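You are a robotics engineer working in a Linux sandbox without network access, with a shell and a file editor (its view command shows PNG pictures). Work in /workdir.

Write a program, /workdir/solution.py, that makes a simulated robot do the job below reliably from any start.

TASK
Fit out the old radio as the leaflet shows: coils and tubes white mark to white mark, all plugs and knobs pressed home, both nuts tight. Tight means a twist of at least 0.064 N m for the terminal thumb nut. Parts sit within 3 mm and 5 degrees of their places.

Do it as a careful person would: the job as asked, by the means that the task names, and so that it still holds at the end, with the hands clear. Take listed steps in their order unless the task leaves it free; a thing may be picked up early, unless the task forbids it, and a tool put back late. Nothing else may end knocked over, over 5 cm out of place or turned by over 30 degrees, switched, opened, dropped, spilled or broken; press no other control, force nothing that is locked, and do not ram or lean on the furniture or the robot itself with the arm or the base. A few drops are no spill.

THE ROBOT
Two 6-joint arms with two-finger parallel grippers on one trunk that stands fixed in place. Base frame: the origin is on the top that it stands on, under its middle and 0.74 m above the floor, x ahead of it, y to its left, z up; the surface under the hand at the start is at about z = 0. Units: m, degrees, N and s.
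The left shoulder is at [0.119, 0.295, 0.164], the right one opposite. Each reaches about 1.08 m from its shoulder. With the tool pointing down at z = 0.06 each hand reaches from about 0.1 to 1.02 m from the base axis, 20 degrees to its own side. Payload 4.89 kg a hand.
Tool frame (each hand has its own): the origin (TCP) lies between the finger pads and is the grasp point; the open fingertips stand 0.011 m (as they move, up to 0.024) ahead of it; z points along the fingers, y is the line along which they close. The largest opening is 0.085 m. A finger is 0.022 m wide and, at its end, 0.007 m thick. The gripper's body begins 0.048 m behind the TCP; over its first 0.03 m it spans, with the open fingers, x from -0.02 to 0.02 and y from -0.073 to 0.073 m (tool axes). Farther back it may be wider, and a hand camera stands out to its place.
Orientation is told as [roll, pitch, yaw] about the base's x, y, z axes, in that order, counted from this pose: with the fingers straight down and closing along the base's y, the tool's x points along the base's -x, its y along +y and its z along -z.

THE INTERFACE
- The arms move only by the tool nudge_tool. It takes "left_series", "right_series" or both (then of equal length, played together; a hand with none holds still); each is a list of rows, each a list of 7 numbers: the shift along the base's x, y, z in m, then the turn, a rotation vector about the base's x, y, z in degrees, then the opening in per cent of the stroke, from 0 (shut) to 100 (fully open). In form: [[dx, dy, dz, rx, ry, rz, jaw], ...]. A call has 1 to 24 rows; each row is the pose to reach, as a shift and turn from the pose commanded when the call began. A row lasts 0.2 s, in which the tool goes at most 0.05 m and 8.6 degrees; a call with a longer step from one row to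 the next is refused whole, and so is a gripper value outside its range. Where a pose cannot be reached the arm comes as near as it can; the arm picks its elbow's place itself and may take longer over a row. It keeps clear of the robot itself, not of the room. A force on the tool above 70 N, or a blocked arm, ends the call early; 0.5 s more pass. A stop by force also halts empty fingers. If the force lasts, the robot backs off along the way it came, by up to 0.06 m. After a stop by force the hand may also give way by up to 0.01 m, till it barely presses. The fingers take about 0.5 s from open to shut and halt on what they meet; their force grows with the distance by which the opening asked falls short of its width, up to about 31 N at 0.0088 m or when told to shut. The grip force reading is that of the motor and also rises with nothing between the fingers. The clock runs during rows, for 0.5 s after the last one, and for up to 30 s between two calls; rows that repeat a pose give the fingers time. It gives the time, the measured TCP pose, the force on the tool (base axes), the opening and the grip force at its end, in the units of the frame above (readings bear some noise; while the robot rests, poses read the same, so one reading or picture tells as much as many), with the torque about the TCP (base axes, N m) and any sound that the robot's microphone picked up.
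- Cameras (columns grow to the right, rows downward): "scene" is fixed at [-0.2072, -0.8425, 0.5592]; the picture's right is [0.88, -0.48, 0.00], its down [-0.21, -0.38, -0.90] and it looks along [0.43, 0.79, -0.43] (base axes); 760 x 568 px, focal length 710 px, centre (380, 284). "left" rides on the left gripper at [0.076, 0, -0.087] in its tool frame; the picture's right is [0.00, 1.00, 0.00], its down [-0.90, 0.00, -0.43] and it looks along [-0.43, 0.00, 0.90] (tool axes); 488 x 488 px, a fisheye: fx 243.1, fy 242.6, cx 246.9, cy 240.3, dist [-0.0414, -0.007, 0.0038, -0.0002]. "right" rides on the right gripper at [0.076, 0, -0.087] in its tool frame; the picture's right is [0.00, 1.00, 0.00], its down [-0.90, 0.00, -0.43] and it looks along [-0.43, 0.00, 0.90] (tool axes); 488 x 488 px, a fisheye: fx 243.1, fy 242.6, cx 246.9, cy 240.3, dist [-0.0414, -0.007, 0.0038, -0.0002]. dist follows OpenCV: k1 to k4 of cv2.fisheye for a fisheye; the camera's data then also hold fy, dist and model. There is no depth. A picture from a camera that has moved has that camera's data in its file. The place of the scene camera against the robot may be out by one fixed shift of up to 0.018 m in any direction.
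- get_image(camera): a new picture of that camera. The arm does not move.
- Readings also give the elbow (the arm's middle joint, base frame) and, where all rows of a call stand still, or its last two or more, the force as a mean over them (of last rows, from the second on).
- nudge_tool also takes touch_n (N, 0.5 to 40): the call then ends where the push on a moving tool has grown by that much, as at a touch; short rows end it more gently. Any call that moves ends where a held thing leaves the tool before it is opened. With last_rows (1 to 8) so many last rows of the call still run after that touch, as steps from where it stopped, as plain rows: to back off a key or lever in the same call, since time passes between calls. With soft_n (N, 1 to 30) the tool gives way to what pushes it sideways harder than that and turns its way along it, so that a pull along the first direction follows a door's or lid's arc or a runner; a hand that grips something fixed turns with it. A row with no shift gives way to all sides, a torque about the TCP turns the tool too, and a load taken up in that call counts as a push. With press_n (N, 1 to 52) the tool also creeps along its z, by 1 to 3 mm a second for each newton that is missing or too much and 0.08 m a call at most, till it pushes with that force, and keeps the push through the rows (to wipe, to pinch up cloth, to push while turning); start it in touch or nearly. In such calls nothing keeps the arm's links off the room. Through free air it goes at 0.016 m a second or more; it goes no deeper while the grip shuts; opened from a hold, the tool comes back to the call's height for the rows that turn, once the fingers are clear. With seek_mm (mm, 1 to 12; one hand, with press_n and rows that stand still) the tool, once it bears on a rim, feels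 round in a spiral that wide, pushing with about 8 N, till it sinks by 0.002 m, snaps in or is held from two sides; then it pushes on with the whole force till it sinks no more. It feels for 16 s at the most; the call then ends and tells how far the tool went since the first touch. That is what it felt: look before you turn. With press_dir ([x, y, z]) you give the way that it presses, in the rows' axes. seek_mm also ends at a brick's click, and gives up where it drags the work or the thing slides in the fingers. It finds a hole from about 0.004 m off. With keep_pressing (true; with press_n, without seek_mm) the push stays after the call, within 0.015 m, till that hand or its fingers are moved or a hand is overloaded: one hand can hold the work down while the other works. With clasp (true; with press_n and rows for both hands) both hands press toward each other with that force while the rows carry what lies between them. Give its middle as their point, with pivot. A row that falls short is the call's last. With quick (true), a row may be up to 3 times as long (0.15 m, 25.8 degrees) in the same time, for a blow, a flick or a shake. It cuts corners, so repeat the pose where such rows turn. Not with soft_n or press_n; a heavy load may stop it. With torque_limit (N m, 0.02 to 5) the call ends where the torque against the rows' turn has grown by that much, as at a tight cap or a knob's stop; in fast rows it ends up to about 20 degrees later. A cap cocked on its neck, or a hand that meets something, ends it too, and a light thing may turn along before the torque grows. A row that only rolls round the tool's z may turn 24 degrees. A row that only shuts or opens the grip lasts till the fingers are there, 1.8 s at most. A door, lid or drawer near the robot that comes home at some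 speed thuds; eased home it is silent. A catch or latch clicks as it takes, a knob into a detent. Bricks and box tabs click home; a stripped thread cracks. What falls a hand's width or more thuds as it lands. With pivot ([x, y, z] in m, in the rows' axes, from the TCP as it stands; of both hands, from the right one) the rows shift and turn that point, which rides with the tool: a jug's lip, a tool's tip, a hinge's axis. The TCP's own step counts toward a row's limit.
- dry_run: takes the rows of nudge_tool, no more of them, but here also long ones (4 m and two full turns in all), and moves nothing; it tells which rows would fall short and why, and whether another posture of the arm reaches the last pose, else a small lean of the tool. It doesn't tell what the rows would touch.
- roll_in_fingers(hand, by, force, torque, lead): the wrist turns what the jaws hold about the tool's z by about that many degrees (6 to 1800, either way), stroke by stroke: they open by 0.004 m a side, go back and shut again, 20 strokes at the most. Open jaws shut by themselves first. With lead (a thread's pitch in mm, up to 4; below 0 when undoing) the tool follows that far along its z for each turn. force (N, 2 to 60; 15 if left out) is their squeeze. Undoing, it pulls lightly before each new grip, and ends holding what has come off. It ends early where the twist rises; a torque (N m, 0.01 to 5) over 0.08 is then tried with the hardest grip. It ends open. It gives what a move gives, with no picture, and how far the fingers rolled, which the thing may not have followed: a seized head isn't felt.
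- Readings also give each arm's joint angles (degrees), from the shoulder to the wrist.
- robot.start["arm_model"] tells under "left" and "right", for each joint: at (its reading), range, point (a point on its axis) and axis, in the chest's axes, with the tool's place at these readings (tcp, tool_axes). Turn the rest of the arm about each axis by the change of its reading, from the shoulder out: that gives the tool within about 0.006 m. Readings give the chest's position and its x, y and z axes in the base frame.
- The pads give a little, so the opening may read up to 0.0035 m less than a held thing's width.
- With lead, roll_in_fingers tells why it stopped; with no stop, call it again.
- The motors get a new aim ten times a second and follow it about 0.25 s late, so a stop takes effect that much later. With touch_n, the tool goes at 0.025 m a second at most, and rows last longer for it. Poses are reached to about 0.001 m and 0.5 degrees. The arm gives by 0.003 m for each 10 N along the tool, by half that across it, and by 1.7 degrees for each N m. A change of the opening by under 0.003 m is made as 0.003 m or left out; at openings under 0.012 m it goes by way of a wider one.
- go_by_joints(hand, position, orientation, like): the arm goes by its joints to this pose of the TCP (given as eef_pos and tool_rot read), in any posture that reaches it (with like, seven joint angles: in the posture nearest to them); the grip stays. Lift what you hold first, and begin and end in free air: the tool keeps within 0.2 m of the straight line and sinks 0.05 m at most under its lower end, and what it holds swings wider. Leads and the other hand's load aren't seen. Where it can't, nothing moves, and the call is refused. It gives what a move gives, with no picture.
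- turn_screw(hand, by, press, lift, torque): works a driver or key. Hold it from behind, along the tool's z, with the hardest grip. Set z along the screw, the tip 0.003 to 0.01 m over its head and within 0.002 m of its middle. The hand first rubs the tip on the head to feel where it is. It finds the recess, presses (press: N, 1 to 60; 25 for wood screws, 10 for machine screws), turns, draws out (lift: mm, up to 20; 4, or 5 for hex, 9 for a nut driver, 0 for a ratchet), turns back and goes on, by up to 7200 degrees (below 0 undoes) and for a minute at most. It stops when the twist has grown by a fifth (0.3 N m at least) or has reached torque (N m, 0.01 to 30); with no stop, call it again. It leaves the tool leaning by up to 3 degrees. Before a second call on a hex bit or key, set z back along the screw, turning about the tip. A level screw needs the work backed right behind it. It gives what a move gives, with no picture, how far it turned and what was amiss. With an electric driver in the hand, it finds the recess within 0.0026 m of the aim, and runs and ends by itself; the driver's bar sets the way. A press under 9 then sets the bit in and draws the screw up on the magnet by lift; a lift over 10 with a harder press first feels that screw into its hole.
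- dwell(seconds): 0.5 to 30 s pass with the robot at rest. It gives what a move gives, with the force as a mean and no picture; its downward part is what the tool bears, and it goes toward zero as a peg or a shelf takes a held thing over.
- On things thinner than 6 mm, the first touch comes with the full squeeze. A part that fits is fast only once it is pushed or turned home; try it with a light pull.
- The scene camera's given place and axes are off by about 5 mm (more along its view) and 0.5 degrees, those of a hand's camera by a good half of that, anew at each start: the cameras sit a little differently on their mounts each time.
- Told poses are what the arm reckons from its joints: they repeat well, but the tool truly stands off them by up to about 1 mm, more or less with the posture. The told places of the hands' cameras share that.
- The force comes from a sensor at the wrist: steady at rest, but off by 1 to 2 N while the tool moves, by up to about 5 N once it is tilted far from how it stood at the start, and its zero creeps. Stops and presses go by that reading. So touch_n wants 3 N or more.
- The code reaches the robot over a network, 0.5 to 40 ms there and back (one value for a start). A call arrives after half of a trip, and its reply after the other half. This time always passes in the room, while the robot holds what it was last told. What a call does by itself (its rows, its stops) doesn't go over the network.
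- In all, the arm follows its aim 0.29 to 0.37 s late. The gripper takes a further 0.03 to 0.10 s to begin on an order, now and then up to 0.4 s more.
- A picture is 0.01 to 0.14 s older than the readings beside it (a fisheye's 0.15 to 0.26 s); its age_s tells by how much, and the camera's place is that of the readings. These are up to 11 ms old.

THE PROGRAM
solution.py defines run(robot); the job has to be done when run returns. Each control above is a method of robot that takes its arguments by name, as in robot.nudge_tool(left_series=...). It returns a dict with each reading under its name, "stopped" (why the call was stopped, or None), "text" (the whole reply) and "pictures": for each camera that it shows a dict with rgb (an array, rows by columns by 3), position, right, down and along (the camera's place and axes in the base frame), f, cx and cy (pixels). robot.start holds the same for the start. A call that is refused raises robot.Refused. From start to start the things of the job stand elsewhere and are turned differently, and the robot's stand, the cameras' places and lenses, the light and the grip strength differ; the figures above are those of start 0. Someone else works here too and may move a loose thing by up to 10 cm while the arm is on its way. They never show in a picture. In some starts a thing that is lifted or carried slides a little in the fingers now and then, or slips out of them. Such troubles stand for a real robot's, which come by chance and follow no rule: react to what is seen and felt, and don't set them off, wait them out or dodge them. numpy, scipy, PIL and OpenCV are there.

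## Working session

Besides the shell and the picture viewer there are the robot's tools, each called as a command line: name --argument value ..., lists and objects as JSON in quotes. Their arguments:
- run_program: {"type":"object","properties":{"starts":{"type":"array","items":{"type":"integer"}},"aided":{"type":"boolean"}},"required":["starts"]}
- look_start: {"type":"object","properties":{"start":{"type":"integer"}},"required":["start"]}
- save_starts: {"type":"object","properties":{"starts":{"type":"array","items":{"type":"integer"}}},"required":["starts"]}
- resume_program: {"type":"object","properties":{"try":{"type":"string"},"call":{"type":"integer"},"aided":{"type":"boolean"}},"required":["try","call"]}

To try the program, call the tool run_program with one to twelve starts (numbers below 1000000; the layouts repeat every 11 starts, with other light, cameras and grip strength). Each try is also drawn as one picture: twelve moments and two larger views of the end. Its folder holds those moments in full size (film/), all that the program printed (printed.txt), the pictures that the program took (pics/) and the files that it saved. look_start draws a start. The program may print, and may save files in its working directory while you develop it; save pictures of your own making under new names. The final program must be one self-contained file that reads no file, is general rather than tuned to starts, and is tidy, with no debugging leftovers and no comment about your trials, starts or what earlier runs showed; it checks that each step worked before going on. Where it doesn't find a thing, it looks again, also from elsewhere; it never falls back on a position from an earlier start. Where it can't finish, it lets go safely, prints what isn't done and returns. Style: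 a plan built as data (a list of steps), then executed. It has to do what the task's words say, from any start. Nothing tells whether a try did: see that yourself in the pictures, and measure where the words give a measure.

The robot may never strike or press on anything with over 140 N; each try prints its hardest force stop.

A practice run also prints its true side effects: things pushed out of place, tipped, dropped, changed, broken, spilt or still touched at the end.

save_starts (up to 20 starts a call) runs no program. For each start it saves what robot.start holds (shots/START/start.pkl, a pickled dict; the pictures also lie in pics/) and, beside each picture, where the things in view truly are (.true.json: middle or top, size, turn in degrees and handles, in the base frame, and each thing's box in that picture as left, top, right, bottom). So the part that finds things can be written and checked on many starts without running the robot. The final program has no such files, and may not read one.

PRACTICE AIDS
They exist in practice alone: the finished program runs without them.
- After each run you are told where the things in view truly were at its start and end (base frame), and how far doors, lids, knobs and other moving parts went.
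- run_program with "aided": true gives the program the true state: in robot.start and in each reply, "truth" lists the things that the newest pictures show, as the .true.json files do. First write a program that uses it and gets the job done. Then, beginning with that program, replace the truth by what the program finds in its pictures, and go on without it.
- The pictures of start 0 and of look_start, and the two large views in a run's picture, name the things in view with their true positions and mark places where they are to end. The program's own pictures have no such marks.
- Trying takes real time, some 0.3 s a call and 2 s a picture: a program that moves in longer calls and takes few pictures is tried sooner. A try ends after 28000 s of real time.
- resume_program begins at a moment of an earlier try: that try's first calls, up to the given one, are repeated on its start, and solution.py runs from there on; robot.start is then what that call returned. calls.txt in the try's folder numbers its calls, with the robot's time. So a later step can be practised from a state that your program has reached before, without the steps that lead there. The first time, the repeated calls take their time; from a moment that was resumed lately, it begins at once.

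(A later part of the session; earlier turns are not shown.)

run_program --starts '[44,45,46,47,48,49,50,51,52,53,54]' --aided true

```text
start 44: the program ran to its end; ended at 887 s after 617 calls; force stops 0; side effects: none; picture: runs/017_start44/film.png
truly, at the start (base frame, m): breadboard radio middle [0.221, -0.039, 0.033], turned 79.0 degrees; green radio coil middle [0.504, 0.275, 0.017], turned 39.0 degrees; red radio coil middle [0.44, -0.008, 0.017], turned -123.0 degrees; detector tube middle [0.116, 0.274, 0.017], turned 111.0 degrees; amplifier tube middle [0.468, 0.184, 0.017], turned -69.0 degrees; amplifier tube middle [0.433, 0.099, 0.017], turned 117.0 degrees; amplifier tube middle [0.241, 0.393, 0.017], turned 129.0 degrees; tuning dial middle [0.306, -0.38, 0.013], turned 61.0 degrees; tuning dial middle [0.424, -0.431, 0.013], turned -55.0 degrees; filament knob middle [0.437, -0.177, 0.013], turned 166.0 degrees; terminal thumb nut middle [0.375, -0.221, 0.006], turned 6.0 degrees; terminal thumb nut middle [0.407, -0.282, 0.006], turned 79.0 degrees; leaflet middle [0.622, -0.04, 0.133], turned -90.0 degrees; tube holder middle [0.333, 0.255, 0.01], turned -90.0 degrees
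truly, at the end (base frame, m): breadboard radio middle [0.221, -0.039, 0.033], turned 79.0 degrees; green radio coil middle [0.476, 0.283, 0.017], turned 30.0 degrees; red radio coil middle [0.412, 0.028, 0.017], turned 1.0 degrees; detector tube middle [0.507, 0.018, 0.017], turned 61.0 degrees; amplifier tube middle [0.196, 0.109, 0.081], turned 79.0 degrees; amplifier tube middle [0.154, -0.111, 0.081], turned 79.0 degrees; amplifier tube middle [0.186, 0.054, 0.081], turned 79.0 degrees; tuning dial middle [0.331, -0.147, 0.013], turned 51.0 degrees; tuning dial middle [0.367, -0.183, 0.021], turned -172.0 degrees; filament knob middle [0.329, -0.082, 0.013], turned 114.0 degrees; terminal thumb nut middle [0.374, -0.051, 0.006], turned 4.0 degrees; terminal thumb nut middle [0.405, -0.168, 0.006], turned 104.0 degrees; leaflet middle [0.622, -0.04, 0.133], turned -90.0 degrees; tube holder middle [0.333, 0.255, 0.01], turned -90.0 degrees
amplifier tube in socket 2: it has moved in the fingers
amplifier tube in socket 2: it does not go on its seat
amplifier tube in socket 2: it does not go on its seat
amplifier tube in socket 2: its white mark was not found
amplifier tube in socket 5: the left hand has lost its hold
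The amplifier tube has slipped out of the left hand.
amplifier tube in socket 5: it does not go on its seat
tuning dial from [ 0.25 -0.09  0.14] at [ 0.326 -0.153  0.013] tilt 180  snap
detector tube from [ 0.33 -0.01  0.22] at [0.364 0.011 0.017] tilt 87  thud
thumb nut from [ 0.38 -0.09  0.15] at [ 0.404 -0.168  0.006] tilt 0  thud
thumb nut from [0.34 0.02 0.14] at [ 0.373 -0.051  0.006] tilt 0  thud
tuning dial from [ 0.24 -0.17  0.14] at [ 0.367 -0.183  0.021] tilt 131  
filament knob from [ 0.29 -0.02  0.13] at [ 0.329 -0.082  0.013] tilt 0  
red coil from [ 0.33 -0.    0.21] at [0.412 0.028 0.017] tilt 88  thud
green coil from [0.46 0.17 0.12] at [0.476 0.283 0.017] tilt 88  
wall 1503 sim 887.0 calls 617

start 45: the program ran to its end; ended at 607 s after 410 calls; force stops 0; side effects: none; picture: runs/017_start45/film.png
truly, at the start (base frame, m): breadboard radio middle [0.312, -0.053, 0.033], turned -12.0 degrees; green radio coil middle [0.48, 0.266, 0.017], turned -160.0 degrees; red radio coil middle [0.206, 0.153, 0.017], turned 2.0 degrees; detector tube middle [0.271, 0.119, 0.017], turned -141.0 degrees; amplifier tube middle [0.234, 0.38, 0.017], turned -99.0 degrees; amplifier tube middle [0.463, 0.158, 0.017], turned 16.0 degrees; tuning dial middle [0.363, -0.371, 0.013], turned 99.0 degrees; tuning dial middle [0.219, -0.39, 0.013], turned -104.0 degrees; filament knob middle [0.314, -0.238, 0.013], turned 50.0 degrees; terminal thumb nut middle [0.164, -0.263, 0.006], turned 89.0 degrees; terminal thumb nut middle [0.2, -0.204, 0.006], turned -170.0 degrees; leaflet middle [0.628, -0.081, 0.133], turned -91.0 degrees; tube holder middle [0.333, 0.255, 0.01], turned -90.0 degrees
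truly, at the end (base frame, m): breadboard radio middle [0.312, -0.053, 0.033], turned -12.0 degrees; green radio coil middle [0.186, 0.029, 0.068], turned -12.0 degrees; red radio coil middle [0.292, -0.036, 0.065], turned -130.0 degrees; detector tube middle [0.351, -0.008, 0.081], turned -12.0 degrees; amplifier tube middle [0.159, 0.108, 0.017], turned 45.0 degrees; amplifier tube middle [0.483, 0.1, 0.017], turned -171.0 degrees; amplifier tube middle [0.241, 0.015, 0.081], turned -12.0 degrees; tuning dial middle [0.318, -0.176, 0.025], turned 101.0 degrees; tuning dial middle [0.219, -0.39, 0.013], turned -104.0 degrees; filament knob middle [0.437, -0.207, 0.013], turned 50.0 degrees; terminal thumb nut middle [0.278, -0.427, 0.006], turned 77.0 degrees; terminal thumb nut middle [0.416, -0.139, 0.031], turned -161.0 degrees; leaflet middle [0.628, -0.081, 0.133], turned -91.0 degrees
tuning dial from [ 0.27 -0.1   0.14] at [ 0.319 -0.176  0.025] tilt 23  snap
tuning dial on shaft 1 the right hand fell short of its aim
filament knob from [ 0.34 -0.12  0.14] at [ 0.437 -0.207  0.013] tilt 0  
red coil from [0.32 0.01 0.21] at [ 0.292 -0.036  0.065] tilt 180 RADIO thud
amplifier tube from [0.25 0.06 0.2 ] at [0.159 0.108 0.017] tilt 88  thud
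thumb nut from [ 0.45 -0.13  0.12] at [ 0.416 -0.139  0.031] tilt 0 RADIO 
amplifier tube from [0.38 0.17 0.17] at [0.483 0.1   0.017] tilt 87  
thumb nut from [ 0.33 -0.18  0.13] at [ 0.278 -0.427  0.006] tilt 0  thud
wall 930 sim 607.2 calls 410

start 46: the program ran to its end; ended at 658 s after 459 calls; force stops 0; side effects: none; picture: runs/017_start46/film.png
truly, at the start (base frame, m): breadboard radio middle [0.216, -0.018, 0.033], turned 89.0 degrees; green radio coil middle [0.43, 0.388, 0.017], turned -41.0 degrees; red radio coil middle [0.41, 0.235, 0.017], turned 58.0 degrees; detector tube middle [0.209, 0.453, 0.017], turned 176.0 degrees; amplifier tube middle [0.079, 0.272, 0.017], turned 101.0 degrees; amplifier tube middle [0.382, 0.115, 0.017], turned -17.0 degrees; amplifier tube middle [0.312, 0.42, 0.017], turned -57.0 degrees; tuning dial middle [0.052, -0.223, 0.013], turned 142.0 degrees; tuning dial middle [0.481, -0.28, 0.013], turned 139.0 degrees; filament knob middle [0.361, -0.079, 0.013], turned -78.0 degrees; terminal thumb nut middle [0.426, -0.122, 0.006], turned 148.0 degrees; terminal thumb nut middle [0.14, -0.275, 0.006], turned 175.0 degrees; leaflet middle [0.583, 0.008, 0.133], turned -89.0 degrees; tube holder middle [0.283, 0.305, 0.01], turned -90.0 degrees
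truly, at the end (base frame, m): breadboard radio middle [0.216, -0.018, 0.033], turned 89.0 degrees; green radio coil middle [0.425, 0.165, 0.017], turned 155.0 degrees; red radio coil middle [0.375, 0.062, 0.017], turned -68.0 degrees; detector tube middle [0.165, 0.011, 0.081], turned 89.0 degrees; amplifier tube middle [0.053, 0.264, 0.017], turned 106.0 degrees; amplifier tube middle [0.167, 0.123, 0.081], turned 89.0 degrees; amplifier tube middle [0.166, 0.067, 0.081], turned 89.0 degrees; tuning dial middle [0.05, -0.222, 0.013], turned 129.0 degrees; tuning dial middle [0.373, -0.124, 0.025], turned 132.0 degrees; filament knob middle [0.334, -0.141, 0.013], turned 102.0 degrees; terminal thumb nut middle [0.236, -0.141, 0.059], turned -85.0 degrees
amplifier tube in socket 5: it has moved in the fingers
filament knob from [ 0.3  -0.    0.12] at [ 0.334 -0.045  0.013] tilt 0  snap
thumb nut from [0.28 0.12 0.12] at [0.338 0.059 0.006] tilt 0  
thumb nut from [ 0.25 -0.11  0.13] at [ 0.236 -0.141  0.059] tilt 0 RADIO 
green coil from [0.39 0.07 0.18] at [0.425 0.165 0.017] tilt 88  thud
red coil from [0.33 0.   0.21] at [0.375 0.062 0.017] tilt 88  thud
amplifier tube from [0.12 0.24 0.12] at [0.053 0.264 0.017] tilt 87  
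tuning dial from [ 0.31 -0.08  0.13] at [ 0.373 -0.124  0.025] tilt 24  
tuning dial on shaft 1 the left hand has lost its hold
wall 1014 sim 658.4 calls 459

start 47: the program ran to its end; ended at 444 s after 297 calls; force stops 0; side effects: none; picture: runs/017_start47/film.png
truly, at the start (base frame, m): breadboard radio middle [0.4, -0.011, 0.033], turned 84.0 degrees; green radio coil middle [0.243, 0.133, 0.017], turned -141.0 degrees; red radio coil middle [0.166, 0.138, 0.017], turned 85.0 degrees; detector tube middle [0.492, 0.244, 0.017], turned 149.0 degrees; amplifier tube middle [0.303, 0.38, 0.017], turned -102.0 degrees; amplifier tube middle [0.473, 0.382, 0.017], turned 94.0 degrees; amplifier tube middle [0.172, 0.273, 0.017], turned 20.0 degrees; tuning dial middle [0.184, -0.025, 0.013], turned -80.0 degrees; tuning dial middle [0.232, -0.352, 0.013], turned 158.0 degrees; filament knob middle [0.505, -0.375, 0.013], turned 30.0 degrees; terminal thumb nut middle [0.36, -0.298, 0.006], turned -128.0 degrees; leaflet middle [0.631, -0.053, 0.133], turned -90.0 degrees; tube holder middle [0.333, 0.255, 0.01], turned -90.0 degrees
truly, at the end (base frame, m): breadboard radio middle [0.4, -0.011, 0.033], turned 84.0 degrees; green radio coil middle [0.247, 0.068, 0.017], turned -41.0 degrees; red radio coil middle [0.153, -0.052, 0.017], turned -179.0 degrees; detector tube middle [0.512, 0.043, 0.017], turned -4.0 degrees; amplifier tube middle [0.431, 0.184, 0.025], turned -83.0 degrees; amplifier tube middle [0.501, 0.25, 0.017], turned 42.0 degrees; amplifier tube middle [0.175, 0.31, 0.017], turned 13.0 degrees; tuning dial middle [0.098, -0.014, 0.013], turned -136.0 degrees; tuning dial middle [0.281, -0.307, 0.013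], turned 156.0 degrees; filament knob middle [0.549, -0.459, 0.013], turned -10.0 degrees; terminal thumb nut middle [0.504, -0.076, 0.006], turned -90.0 degrees; terminal thumb nut middle [0.103, -0.273, 0.006], turned 107.0 degrees; tube holder middle [0.333, 0.255, 0.01], turned -90.0 degrees
detector tube from [0.42 0.1  0.14] at [0.512 0.043 0.017] tilt 87  
filament knob from [ 0.5  -0.38  0.1 ] at [ 0.549 -0.459  0.013] tilt 0  thud
red coil from [0.32 0.   0.21] at [ 0.153 -0.052  0.017] tilt 88  thud
green coil from [0.3  0.03 0.16] at [0.247 0.068 0.017] tilt 88  
thumb nut from [ 0.49 -0.    0.14] at [ 0.504 -0.076  0.006] tilt 180  thud
tuning dial from [ 0.33 -0.27  0.12] at [ 0.098 -0.014  0.013] tilt 0  
thumb nut from [ 0.17 -0.26  0.09] at [ 0.103 -0.273  0.006] tilt 0  
amplifier tube from [0.44 0.18 0.14] at [0.501 0.25  0.017] tilt 87  thud
tuning dial on shaft 1 it is no longer where it was seen
amplifier tube from [0.39 0.18 0.14] at [0.431 0.184 0.025] tilt 106  
amplifier tube from [0.2  0.28 0.11] at [0.175 0.31  0.017] tilt 87  
wall 636 sim 444.4 calls 297

start 48: the program ran to its end; ended at 371 s after 261 calls; force stops 0; side effects: none; picture: runs/017_start48/film.png
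truly, at the start (base frame, m): breadboard radio middle [0.404, 0.049, 0.033], turned 92.0 degrees; green radio coil middle [0.079, 0.216, 0.017], turned 29.0 degrees; red radio coil middle [0.294, 0.484, 0.017], turned -49.0 degrees; detector tube middle [0.469, 0.476, 0.017], turned 159.0 degrees; amplifier tube middle [0.234, 0.107, 0.017], turned 36.0 degrees; amplifier tube middle [0.332, 0.267, 0.017], turned 62.0 degrees; amplifier tube middle [0.273, 0.185, 0.017], turned -24.0 degrees; tuning dial middle [0.221, -0.108, 0.013], turned 108.0 degrees; tuning dial middle [0.191, -0.317, 0.013], turned -95.0 degrees; filament knob middle [0.255, -0.002, 0.013], turned 5.0 degrees; terminal thumb nut middle [0.442, -0.393, 0.006], turned 132.0 degrees; terminal thumb nut middle [0.465, -0.321, 0.006], turned -17.0 degrees; leaflet middle [0.615, 0.038, 0.133], turned -90.0 degrees; tube holder middle [0.333, 0.355, 0.01], turned -90.0 degrees
truly, at the end (base frame, m): breadboard radio middle [0.404, 0.049, 0.033], turned 92.0 degrees; green radio coil middle [0.151, 0.135, 0.017], turned 27.0 degrees; red radio coil middle [0.377, 0.504, 0.017], turned 104.0 degrees; detector tube middle [0.52, 0.274, 0.017], turned 127.0 degrees; amplifier tube middle [0.209, 0.088, 0.017], turned -148.0 degrees; amplifier tube middle [0.315, 0.262, 0.017], turned -141.0 degrees; amplifier tube middle [0.222, 0.165, 0.017], turned 175.0 degrees; tuning dial middle [0.345, -0.079, 0.054], turned 103.0 degrees; tuning dial middle [0.243, -0.28, 0.013], turned -95.0 degrees; filament knob middle [0.42, 0.065, 0.045], turned 3.0 degrees; terminal thumb nut middle [0.442, -0.393, 0.006], turned 132.0 degrees; terminal thumb nut middle [0.435, -0.368, 0.006], turned -26.0 degrees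; tube holder middle [0.333, 0.356, 0.01], turned -90.0 degrees; leaflet middle [0.615, 0.038, 0.133], turned -90.0 degrees
tuning dial from [ 0.4  -0.08  0.14] at [ 0.345 -0.079  0.054] tilt 0 RADIO 
amplifier tube in socket 5 it is no longer where it was seen
red coil from [0.34 0.47 0.1 ] at [0.377 0.504 0.017] tilt 88  
thumb nut on terminal 2 the fingers missed it
detector tube from [0.48 0.34 0.13] at [0.52  0.274 0.017] tilt 87  
tuning dial from [ 0.29 -0.24  0.15] at [ 0.243 -0.28   0.013] tilt 0  
thumb nut on terminal 1 it is no longer where it was seen
green coil from [0.22 0.06 0.16] at [0.153 0.136 0.017] tilt 88  thud
filament knob from [0.45 0.09 0.13] at [0.42  0.065 0.045] tilt 25 RADIO 
amplifier tube from [0.25 0.09 0.11] at [0.209 0.088 0.017] tilt 88  
amplifier tube from [0.27 0.2  0.11] at [0.315 0.262 0.017] tilt 87  
wall 516 sim 371.2 calls 261

start 49: the program ran to its end; ended at 491 s after 338 calls; force stops 0; side effects: none; picture: runs/017_start49/film.png
truly, at the start (base frame, m): breadboard radio middle [0.263, -0.09, 0.033], turned -90.0 degrees; green radio coil middle [0.379, 0.36, 0.017], turned -161.0 degrees; red radio coil middle [0.142, 0.162, 0.017], turned 176.0 degrees; detector tube middle [0.11, -0.011, 0.017], turned 168.0 degrees; amplifier tube middle [0.486, 0.171, 0.017], turned 96.0 degrees; amplifier tube middle [0.313, 0.121, 0.017], turned 107.0 degrees; amplifier tube middle [0.223, 0.378, 0.017], turned 2.0 degrees; tuning dial middle [0.238, -0.529, 0.013], turned 101.0 degrees; tuning dial middle [0.338, -0.341, 0.013], turned 58.0 degrees; filament knob middle [0.396, -0.076, 0.013], turned -166.0 degrees; terminal thumb nut middle [0.36, -0.445, 0.006], turned -81.0 degrees; terminal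 thumb nut middle [0.124, -0.192, 0.006], turned 20.0 degrees; leaflet middle [0.551, -0.136, 0.133], turned -88.0 degrees
truly, at the end (base frame, m): breadboard radio middle [0.263, -0.09, 0.033], turned -90.0 degrees; green radio coil middle [0.38, 0.167, 0.032], turned 79.0 degrees; red radio coil middle [0.159, 0.09, 0.017], turned -11.0 degrees; detector tube middle [0.25, -0.139, 0.042], turned 167.0 degrees; amplifier tube middle [0.315, -0.174, 0.081], turned -90.0 degrees; amplifier tube middle [0.313, 0.121, 0.017], turned 107.0 degrees; amplifier tube middle [0.276, -0.003, 0.042], turned 3.0 degrees; tuning dial middle [0.277, -0.533, 0.013], turned 106.0 degrees; tuning dial middle [0.375, -0.238, 0.027], turned 80.0 degrees; filament knob middle [0.287, -0.121, 0.049], turned 122.0 degrees; terminal thumb nut middle [0.341, -0.38, 0.006], turned -70.0 degrees; terminal thumb nut middle [0.197, -0.191, 0.031], turned -75.0 degrees; tube holder middle [0.283, 0.205, 0.01], turned -90.0 degrees; leaflet middle [0.551, -0.136, 0.133], turned -88.0 degrees
thumb nut from [ 0.32 -0.34  0.1 ] at [ 0.342 -0.38   0.007] tilt 9  snap
red coil from [0.21 0.1  0.13] at [0.159 0.09  0.017] tilt 88  thud
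green coil from [0.4  0.16 0.14] at [0.38  0.167 0.032] tilt 114  thud
thumb nut from [ 0.21 -0.19  0.12] at [ 0.197 -0.191  0.031] tilt 0 RADIO 
detector tube from [ 0.29 -0.11  0.21] at [ 0.251 -0.139  0.042] tilt 87 RADIO thud
amplifier tube from [0.33 0.   0.22] at [ 0.276 -0.003  0.042] tilt 87 RADIO thud
tuning dial from [ 0.36 -0.2   0.2 ] at [ 0.375 -0.238  0.027] tilt 27  
tuning dial from [ 0.31 -0.52  0.1 ] at [ 0.277 -0.533  0.013] tilt 0  
filament knob from [ 0.4  -0.08  0.1 ] at [ 0.287 -0.121  0.049] tilt 59 RADIO 
amplifier tube in socket 6 the fingers missed it
wall 732 sim 491.1 calls 338

start 50: the program ran to its end; ended at 532 s after 366 calls; force stops 0; side effects: none; picture: runs/017_start50/film.png
truly, at the start (base frame, m): breadboard radio middle [0.288, 0.026, 0.033], turned -88.0 degrees; green radio coil middle [0.136, 0.286, 0.017], turned 155.0 degrees; red radio coil middle [0.429, 0.171, 0.017], turned 152.0 degrees; detector tube middle [0.428, 0.067, 0.017], turned 169.0 degrees; amplifier tube middle [0.344, 0.476, 0.017], turned 119.0 degrees; amplifier tube middle [0.485, 0.402, 0.017], turned -39.0 degrees; amplifier tube middle [0.444, 0.284, 0.017], turned -41.0 degrees; tuning dial middle [0.234, -0.389, 0.013], turned -70.0 degrees; tuning dial middle [0.407, -0.354, 0.013], turned 8.0 degrees; filament knob middle [0.474, -0.23, 0.013], turned 29.0 degrees; terminal thumb nut middle [0.486, -0.06, 0.006], turned 106.0 degrees; terminal thumb nut middle [0.395, -0.201, 0.006], turned 85.0 degrees; leaflet middle [0.62, 0.066, 0.133], turned -89.0 degrees; tube holder middle [0.333, 0.355, 0.01], turned -90.0 degrees
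truly, at the end (base frame, m): breadboard radio middle [0.288, 0.026, 0.033], turned -88.0 degrees; green radio coil middle [0.239, 0.254, 0.04], turned -38.0 degrees; red radio coil middle [0.339, 0.056, 0.068], turned -88.0 degrees; detector tube middle [0.395, 0.064, 0.017], turned 173.0 degrees; amplifier tube middle [0.413, -0.114, 0.017], turned 157.0 degrees; amplifier tube middle [0.398, 0.202, 0.017], turned 0.0 degrees; amplifier tube middle [0.345, -0.112, 0.081], turned -88.0 degrees; tuning dial middle [0.291, -0.263, 0.013], turned -77.0 degrees; tuning dial middle [0.443, -0.138, 0.013], turned 23.0 degrees; filament knob middle [0.451, -0.255, 0.013], turned 126.0 degrees; terminal thumb nut middle [0.282, -0.059, 0.031], turned -164.0 degrees; terminal thumb nut middle [0.402, -0.195, 0.006], turned 71.0 degrees; leaflet middle [0.62, 0.066, 0.133], turned -89.0 degrees
thumb nut from [ 0.25 -0.07  0.12] at [ 0.282 -0.059  0.031] tilt 0 RADIO snapthud
amplifier tube from [0.44 0.12 0.16] at [0.398 0.202 0.017] tilt 87  thud
detector tube in socket 4 it is no longer where it was seen
tuning dial from [ 0.41 -0.07  0.18] at [ 0.442 -0.137  0.013] tilt 0  thud
thumb nut from [ 0.35 -0.17  0.14] at [ 0.402 -0.195  0.006] tilt 0  
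amplifier tube from [0.34 0.02 0.21] at [ 0.413 -0.114  0.017] tilt 88  thud, thud
filament knob from [ 0.4  -0.12  0.21] at [ 0.451 -0.255  0.013] tilt 0  thud
green coil from [0.25 0.17 0.15] at [0.239 0.254 0.04 ] tilt 180  
tuning dial from [ 0.3  -0.19  0.17] at [ 0.291 -0.263  0.013] tilt 0  thud
wall 804 sim 532.2 calls 366

start 51: the program ran to its end; ended at 437 s after 295 calls; force stops 0; side effects: none; picture: runs/017_start51/film.png
truly, at the start (base frame, m): breadboard radio middle [0.215, -0.075, 0.033], turned -100.0 degrees; green radio coil middle [0.536, 0.332, 0.017], turned 79.0 degrees; red radio coil middle [0.114, 0.19, 0.017], turned 55.0 degrees; detector tube middle [0.431, -0.005, 0.017], turned 154.0 degrees; amplifier tube middle [0.178, 0.35, 0.017], turned -37.0 degrees; amplifier tube middle [0.406, 0.11, 0.017], turned -123.0 degrees; amplifier tube middle [0.294, 0.366, 0.02], turned 37.0 degrees; tuning dial middle [0.197, -0.325, 0.013], turned 179.0 degrees; tuning dial middle [0.441, -0.242, 0.013], turned -48.0 degrees; filament knob middle [0.436, -0.116, 0.013], turned -96.0 degrees; terminal thumb nut middle [0.363, -0.338, 0.006], turned 149.0 degrees; terminal thumb nut middle [0.356, -0.463, 0.006], turned 60.0 degrees; leaflet middle [0.622, -0.04, 0.133], turned -90.0 degrees; tube holder middle [0.333, 0.255, 0.01], turned -90.0 degrees
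truly, at the end (base frame, m): breadboard radio middle [0.215, -0.075, 0.033], turned -100.0 degrees; green radio coil middle [0.488, 0.299, 0.017], turned -116.0 degrees; red radio coil middle [0.489, -0.223, 0.017], turned -46.0 degrees; detector tube middle [0.435, -0.008, 0.017], turned -154.0 degrees; amplifier tube middle [0.375, 0.126, 0.017], turned -145.0 degrees; amplifier tube middle [0.411, 0.022, 0.017], turned -33.0 degrees; amplifier tube middle [0.481, 0.135, 0.017], turned -10.0 degrees; tuning dial middle [0.247, 0.042, 0.04], turned 160.0 degrees; tuning dial middle [0.227, -0.048, 0.053], turned -42.0 degrees; filament knob middle [0.233, -0.091, 0.048], turned -92.0 degrees; terminal thumb nut middle [0.177, -0.172, 0.031], turned 163.0 degrees; terminal thumb nut middle [0.353, -0.435, 0.006], turned 75.0 degrees; tube holder middle [0.333, 0.255, 0.01], turned -90.0 degrees; leaflet middle [0.622, -0.04, 0.133], turned -90.0 degrees
amplifier tube from [0.4  0.05 0.13] at [0.394 0.026 0.017] tilt 87  thud
thumb nut from [ 0.15 -0.17  0.12] at [ 0.177 -0.172  0.031] tilt 0 RADIO 
amplifier tube from [0.37 0.08 0.18] at [0.411 0.022 0.017] tilt 87  
filament knob from [ 0.18 -0.1   0.13] at [ 0.234 -0.088  0.048] tilt 39 RADIO 
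green coil from [0.48 0.19 0.13] at [0.488 0.299 0.017] tilt 88  
tuning dial from [ 0.18 -0.03  0.14] at [ 0.227 -0.041  0.054] tilt 32 RADIO 
tuning dial from [0.2  0.04 0.15] at [0.248 0.042 0.04 ] tilt 173 RADIO 
red coil from [ 0.33 -0.    0.22] at [ 0.489 -0.223  0.017] tilt 88  thud
thumb nut from [ 0.35 -0.42  0.09] at [ 0.353 -0.435  0.006] tilt 0  
detector tube in socket 4 it cannot be reached
amplifier tube from [ 0.34 -0.01  0.22] at [0.375 0.126 0.017] tilt 87  thud
wall 642 sim 436.8 calls 295

start 52: the program ran to its end; ended at 499 s after 362 calls; force stops 0; side effects: br tube1 broken; picture: runs/017_start52/film.png
truly, at the start (base frame, m): breadboard radio middle [0.277, -0.077, 0.033], turned -29.0 degrees; green radio coil middle [0.451, 0.187, 0.017], turned -23.0 degrees; red radio coil middle [0.179, 0.271, 0.017], turned 29.0 degrees; detector tube middle [0.319, 0.153, 0.021], turned -131.0 degrees; amplifier tube middle [0.243, 0.361, 0.017], turned -66.0 degrees; amplifier tube middle [0.462, 0.403, 0.017], turned 45.0 degrees; amplifier tube middle [0.195, 0.14, 0.017], turned 141.0 degrees; tuning dial middle [0.358, -0.348, 0.013], turned -90.0 degrees; tuning dial middle [0.172, -0.344, 0.013], turned -126.0 degrees; filament knob middle [0.265, -0.523, 0.013], turned 130.0 degrees; terminal thumb nut middle [0.562, -0.357, 0.006], turned -20.0 degrees; terminal thumb nut middle [0.449, -0.378, 0.006], turned -174.0 degrees; leaflet middle [0.626, 0.067, 0.133], turned -91.0 degrees; tube holder middle [0.333, 0.255, 0.01], turned -90.0 degrees; large clock wheel middle [0.333, -0.754, 0.028], turned -90.0 degrees
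truly, at the end (base frame, m): breadboard radio middle [0.277, -0.077, 0.033], turned -29.0 degrees; green radio coil middle [0.499, 0.22, 0.017], turned -29.0 degrees; red radio coil middle [0.268, 0.09, 0.017], turned -175.0 degrees; detector tube middle [0.361, 0.173, 0.017], turned 85.0 degrees; amplifier tube middle [0.313, 0.083, 0.017], turned 23.0 degrees; amplifier tube middle [0.425, -0.1, 0.081], turned -29.0 degrees; tuning dial middle [0.258, -0.14, 0.052], turned -96.0 degrees; tuning dial middle [0.172, -0.344, 0.013], turned -126.0 degrees; filament knob middle [0.287, -0.518, 0.013], turned 131.0 degrees; terminal thumb nut middle [0.406, -0.206, 0.031], turned -78.0 degrees; terminal thumb nut middle [0.416, -0.274, 0.006], turned 169.0 degrees; tube holder middle [0.333, 0.255, 0.01], turned -90.0 degrees; large clock wheel middle [0.333, -0.754, 0.028], turned -90.0 degrees; hour wheel middle [0.261, -0.754, 0.021], turned -90.0 degrees; leaflet middle [0.626, 0.067, 0.133], turned -91.0 degrees; mainspring barrel middle [0.261, -0.83, 0.024], turned -90.0 degrees
amplifier tube in socket 6: it has moved in the fingers
detector tube from [0.32 0.02 0.18] at [0.363 0.161 0.017] tilt 87  snap
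green coil from [0.45 0.12 0.11] at [0.499 0.22  0.017] tilt 88  
filament knob from [ 0.32 -0.52  0.1 ] at [ 0.287 -0.518  0.013] tilt 0  
red coil from [0.29 0.07 0.17] at [0.27  0.091 0.017] tilt 88  thud
thumb nut from [ 0.4  -0.24  0.11] at [ 0.416 -0.274  0.006] tilt 0  
thumb nut from [ 0.38 -0.19  0.12] at [ 0.406 -0.206  0.031] tilt 0 RADIO 
tuning dial from [ 0.22 -0.09  0.14] at [ 0.258 -0.14   0.052] tilt 28 RADIO 
tuning dial on shaft 1 the left hand fell short of its aim
amplifier tube from [0.37 0.04 0.19] at [0.313 0.083 0.017] tilt 87  thud
amplifier tube from [0.32 0.27 0.11] at [ -0.812  -1.656 -60.738] tilt 87  crash, thud, thud, thud
wall 781 sim 498.8 calls 362

start 53: the program ran to its end; ended at 513 s after 360 calls; force stops 0; side effects: none; picture: runs/017_start53/film.png
truly, at the start (base frame, m): breadboard radio middle [0.311, -0.05, 0.033], turned -92.0 degrees; green radio coil middle [0.482, 0.14, 0.017], turned 98.0 degrees; red radio coil middle [0.546, 0.331, 0.017], turned -100.0 degrees; detector tube middle [0.299, 0.407, 0.017], turned -58.0 degrees; amplifier tube middle [0.175, 0.361, 0.017], turned -67.0 degrees; amplifier tube middle [0.083, 0.168, 0.017], turned 95.0 degrees; amplifier tube middle [0.497, 0.243, 0.017], turned 124.0 degrees; tuning dial middle [0.559, -0.321, 0.013], turned -177.0 degrees; tuning dial middle [0.468, -0.162, 0.013], turned -176.0 degrees; terminal thumb nut middle [0.445, -0.047, 0.006], turned 10.0 degrees; terminal thumb nut middle [0.326, -0.326, 0.006], turned -23.0 degrees; leaflet middle [0.632, -0.03, 0.133], turned -90.0 degrees; tube holder middle [0.333, 0.255, 0.01], turned -90.0 degrees
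truly, at the end (base frame, m): breadboard radio middle [0.311, -0.05, 0.033], turned -92.0 degrees; green radio coil middle [0.448, 0.138, 0.017], turned 58.0 degrees; red radio coil middle [0.426, -0.031, 0.017], turned 153.0 degrees; detector tube middle [0.528, 0.233, 0.017], turned -41.0 degrees; amplifier tube middle [0.257, 0.35, 0.017], turned -83.0 degrees; amplifier tube middle [0.358, -0.192, 0.081], turned -92.0 degrees; amplifier tube middle [0.36, -0.136, 0.081], turned -92.0 degrees; tuning dial middle [0.562, -0.311, 0.013], turned -174.0 degrees; tuning dial middle [0.32, -0.022, 0.053], turned -169.0 degrees; filament knob middle [0.236, -0.125, 0.038], turned -135.0 degrees; terminal thumb nut middle [0.446, -0.049, 0.006], turned 10.0 degrees; terminal thumb nut middle [0.294, -0.246, 0.006], turned -61.0 degrees; tube holder middle [0.333, 0.255, 0.01], turned -90.0 degrees; leaflet middle [0.632, -0.03, 0.133], turned -90.0 degrees
red coil from [0.43 0.08 0.17] at [ 0.426 -0.031  0.017] tilt 88  snapthud
filament knob from [ 0.26 -0.09  0.13] at [ 0.236 -0.125  0.038] tilt 0 RADIO 
tuning dial from [ 0.27 -0.01  0.14] at [ 0.32  -0.022  0.053] tilt 30 RADIO 
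tuning dial from [ 0.54 -0.23  0.2 ] at [ 0.562 -0.311  0.013] tilt 0  thud
green coil from [0.43 0.1  0.11] at [0.448 0.138 0.017] tilt 88  thud
detector tube from [0.4  0.25 0.13] at [0.528 0.233 0.017] tilt 87  
thumb nut from [ 0.28 -0.23  0.11] at [ 0.294 -0.246  0.006] tilt 0  
thumb nut on terminal 1 it cannot be reached
amplifier tube from [0.28 0.34 0.1 ] at [0.257 0.35  0.017] tilt 87  thud
wall 782 sim 512.7 calls 360

start 54: the program ran to its end; ended at 528 s after 387 calls; force stops 0; side effects: br tube3 is still touched; picture: runs/017_start54/film.png
truly, at the start (base frame, m): breadboard radio middle [0.311, -0.028, 0.033], turned -91.0 degrees; green radio coil middle [0.127, 0.127, 0.017], turned 122.0 degrees; red radio coil middle [0.518, 0.189, 0.017], turned -22.0 degrees; detector tube middle [0.457, 0.107, 0.017], turned 85.0 degrees; amplifier tube middle [0.433, 0.417, 0.017], turned 124.0 degrees; amplifier tube middle [0.386, 0.426, 0.017], turned -46.0 degrees; amplifier tube middle [0.086, 0.265, 0.017], turned -54.0 degrees; tuning dial middle [0.4, -0.438, 0.013], turned 61.0 degrees; tuning dial middle [0.21, -0.407, 0.013], turned -129.0 degrees; filament knob middle [0.461, -0.197, 0.013], turned -63.0 degrees; terminal thumb nut middle [0.347, -0.352, 0.006], turned -173.0 degrees; terminal thumb nut middle [0.323, -0.284, 0.006], turned 19.0 degrees; leaflet middle [0.622, -0.04, 0.133], turned -90.0 degrees; tube holder middle [0.333, 0.255, 0.01], turned -90.0 degrees
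truly, at the end (base frame, m): breadboard radio middle [0.311, -0.028, 0.033], turned -91.0 degrees; green radio coil middle [0.365, 0.112, 0.068], turned -91.0 degrees; red radio coil middle [0.471, 0.032, 0.017], turned -153.0 degrees; detector tube middle [0.363, -0.056, 0.081], turned -91.0 degrees; amplifier tube middle [0.497, 0.364, 0.017], turned 114.0 degrees; amplifier tube middle [0.476, 0.405, 0.017], turned -53.0 degrees; amplifier tube middle [0.062, 0.008, 0.017], turned 167.0 degrees; tuning dial middle [0.449, -0.28, 0.013], turned 56.0 degrees; tuning dial middle [0.255, -0.402, 0.013], turned -136.0 degrees; filament knob middle [0.469, -0.199, 0.013], turned -71.0 degrees; terminal thumb nut middle [0.343, -0.33, 0.006], turned -168.0 degrees; terminal thumb nut middle [0.274, -0.144, 0.031], turned 30.0 degrees; tube holder middle [0.333, 0.255, 0.01], turned -90.0 degrees
tuning dial from [ 0.42 -0.2   0.21] at [ 0.449 -0.28   0.013] tilt 0  snapthud
red coil from [0.35 0.01 0.21] at [0.471 0.032 0.017] tilt 88  thud
thumb nut from [ 0.26 -0.13  0.12] at [ 0.274 -0.144  0.031] tilt 0 RADIO 
amplifier tube from [0.61 0.36 0.12] at [0.504 0.345 0.017] tilt 87  
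filament knob from [ 0.4  -0.14  0.14] at [ 0.469 -0.199  0.013] tilt 0  
thumb nut from [ 0.33 -0.29  0.1 ] at [ 0.343 -0.33   0.006] tilt 0  
amplifier tube from [0.45 0.34 0.14] at [0.497 0.364 0.017] tilt 87  
amplifier tube from [0.25 0.   0.22] at [0.476 0.405 0.017] tilt 87  thud
tuning dial from [ 0.27 -0.39  0.1 ] at [ 0.255 -0.402  0.013] tilt 0  
wall 837 sim 527.9 calls 387
```

```bash
cd /workdir; ls; wc -l dev/*.py | tail -60; cat mk.sh
```

```text
__pycache__
dev
mk.sh
pics
runs
shots
solution.py
start0
    87 dev/d1_grips.py
   223 dev/d2_scene.py
   262 dev/d3_hands.py
   294 dev/d4_job.py
    35 dev/dv.py
    21 dev/e1.py
    55 dev/e2.py
    67 dev/e3.py
    47 dev/e4.py
    33 dev/e5.py
    43 dev/e6.py
    10 dev/e7.py
    16 dev/e8.py
    45 dev/e9.py
     2 dev/ed.py
    29 dev/fake.py
    66 dev/h_log.py
     5 dev/k6.py
    15 dev/mont.py
    19 dev/pushes.py
    41 dev/refine.py
    15 dev/sv.py
     8 dev/t1.py
    21 dev/t10.py
    22 dev/t11.py
    13 dev/t12.py
     9 dev/t13.py
    11 dev/t14.py
     8 dev/t15.py
    17 dev/t16.py
    13 dev/t17.py
    11 dev/t18.py
     8 dev/t19.py
    35 dev/t2.py
    22 dev/t20.py
     9 dev/t21.py
    10 dev/t22.py
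    37 dev/t3.py
     8 dev/t4.py
    14 dev/t5.py
    10 dev/t6.py
    19 dev/t7.py
    13 dev/t8.py
    11 dev/t9.py
     9 dev/t_blk.py
    24 dev/t_cov.py
    10 dev/t_dbg.py
    25 dev/t_dry.py
    18 dev/t_dry2.py
    15 dev/t_grasp.py
    40 dev/t_job.py
    11 dev/t_lay.py
    30 dev/t_plug.py
    22 dev/t_plug2.py
    18 dev/t_post.py
    38 dev/t_radio.py
    24 dev/t_small.py
    21 dev/x_truth.py
    46 dev/x_util.py
  3383 total
#!/bin/bash
# usage: mk.sh [experiment.py]
cd /workdir
python3 - "$@" <<'PY'
import glob,os,sys
fs=sorted(glob.glob('dev/[a-d]_*.py')+glob.glob('dev/[a-d][0-9]_*.py'),key=lambda f:os.path.basename(f).replace('_','0'))
if len(sys.argv)>1: fs+=['dev/x_util.py']+['dev/'+a for a in sys.argv[1:]]
open('solution.py','w').write(''.join(open(f).read() for f in fs))
PY
python3 -m py_compile solution.py && wc -l solution.py
```

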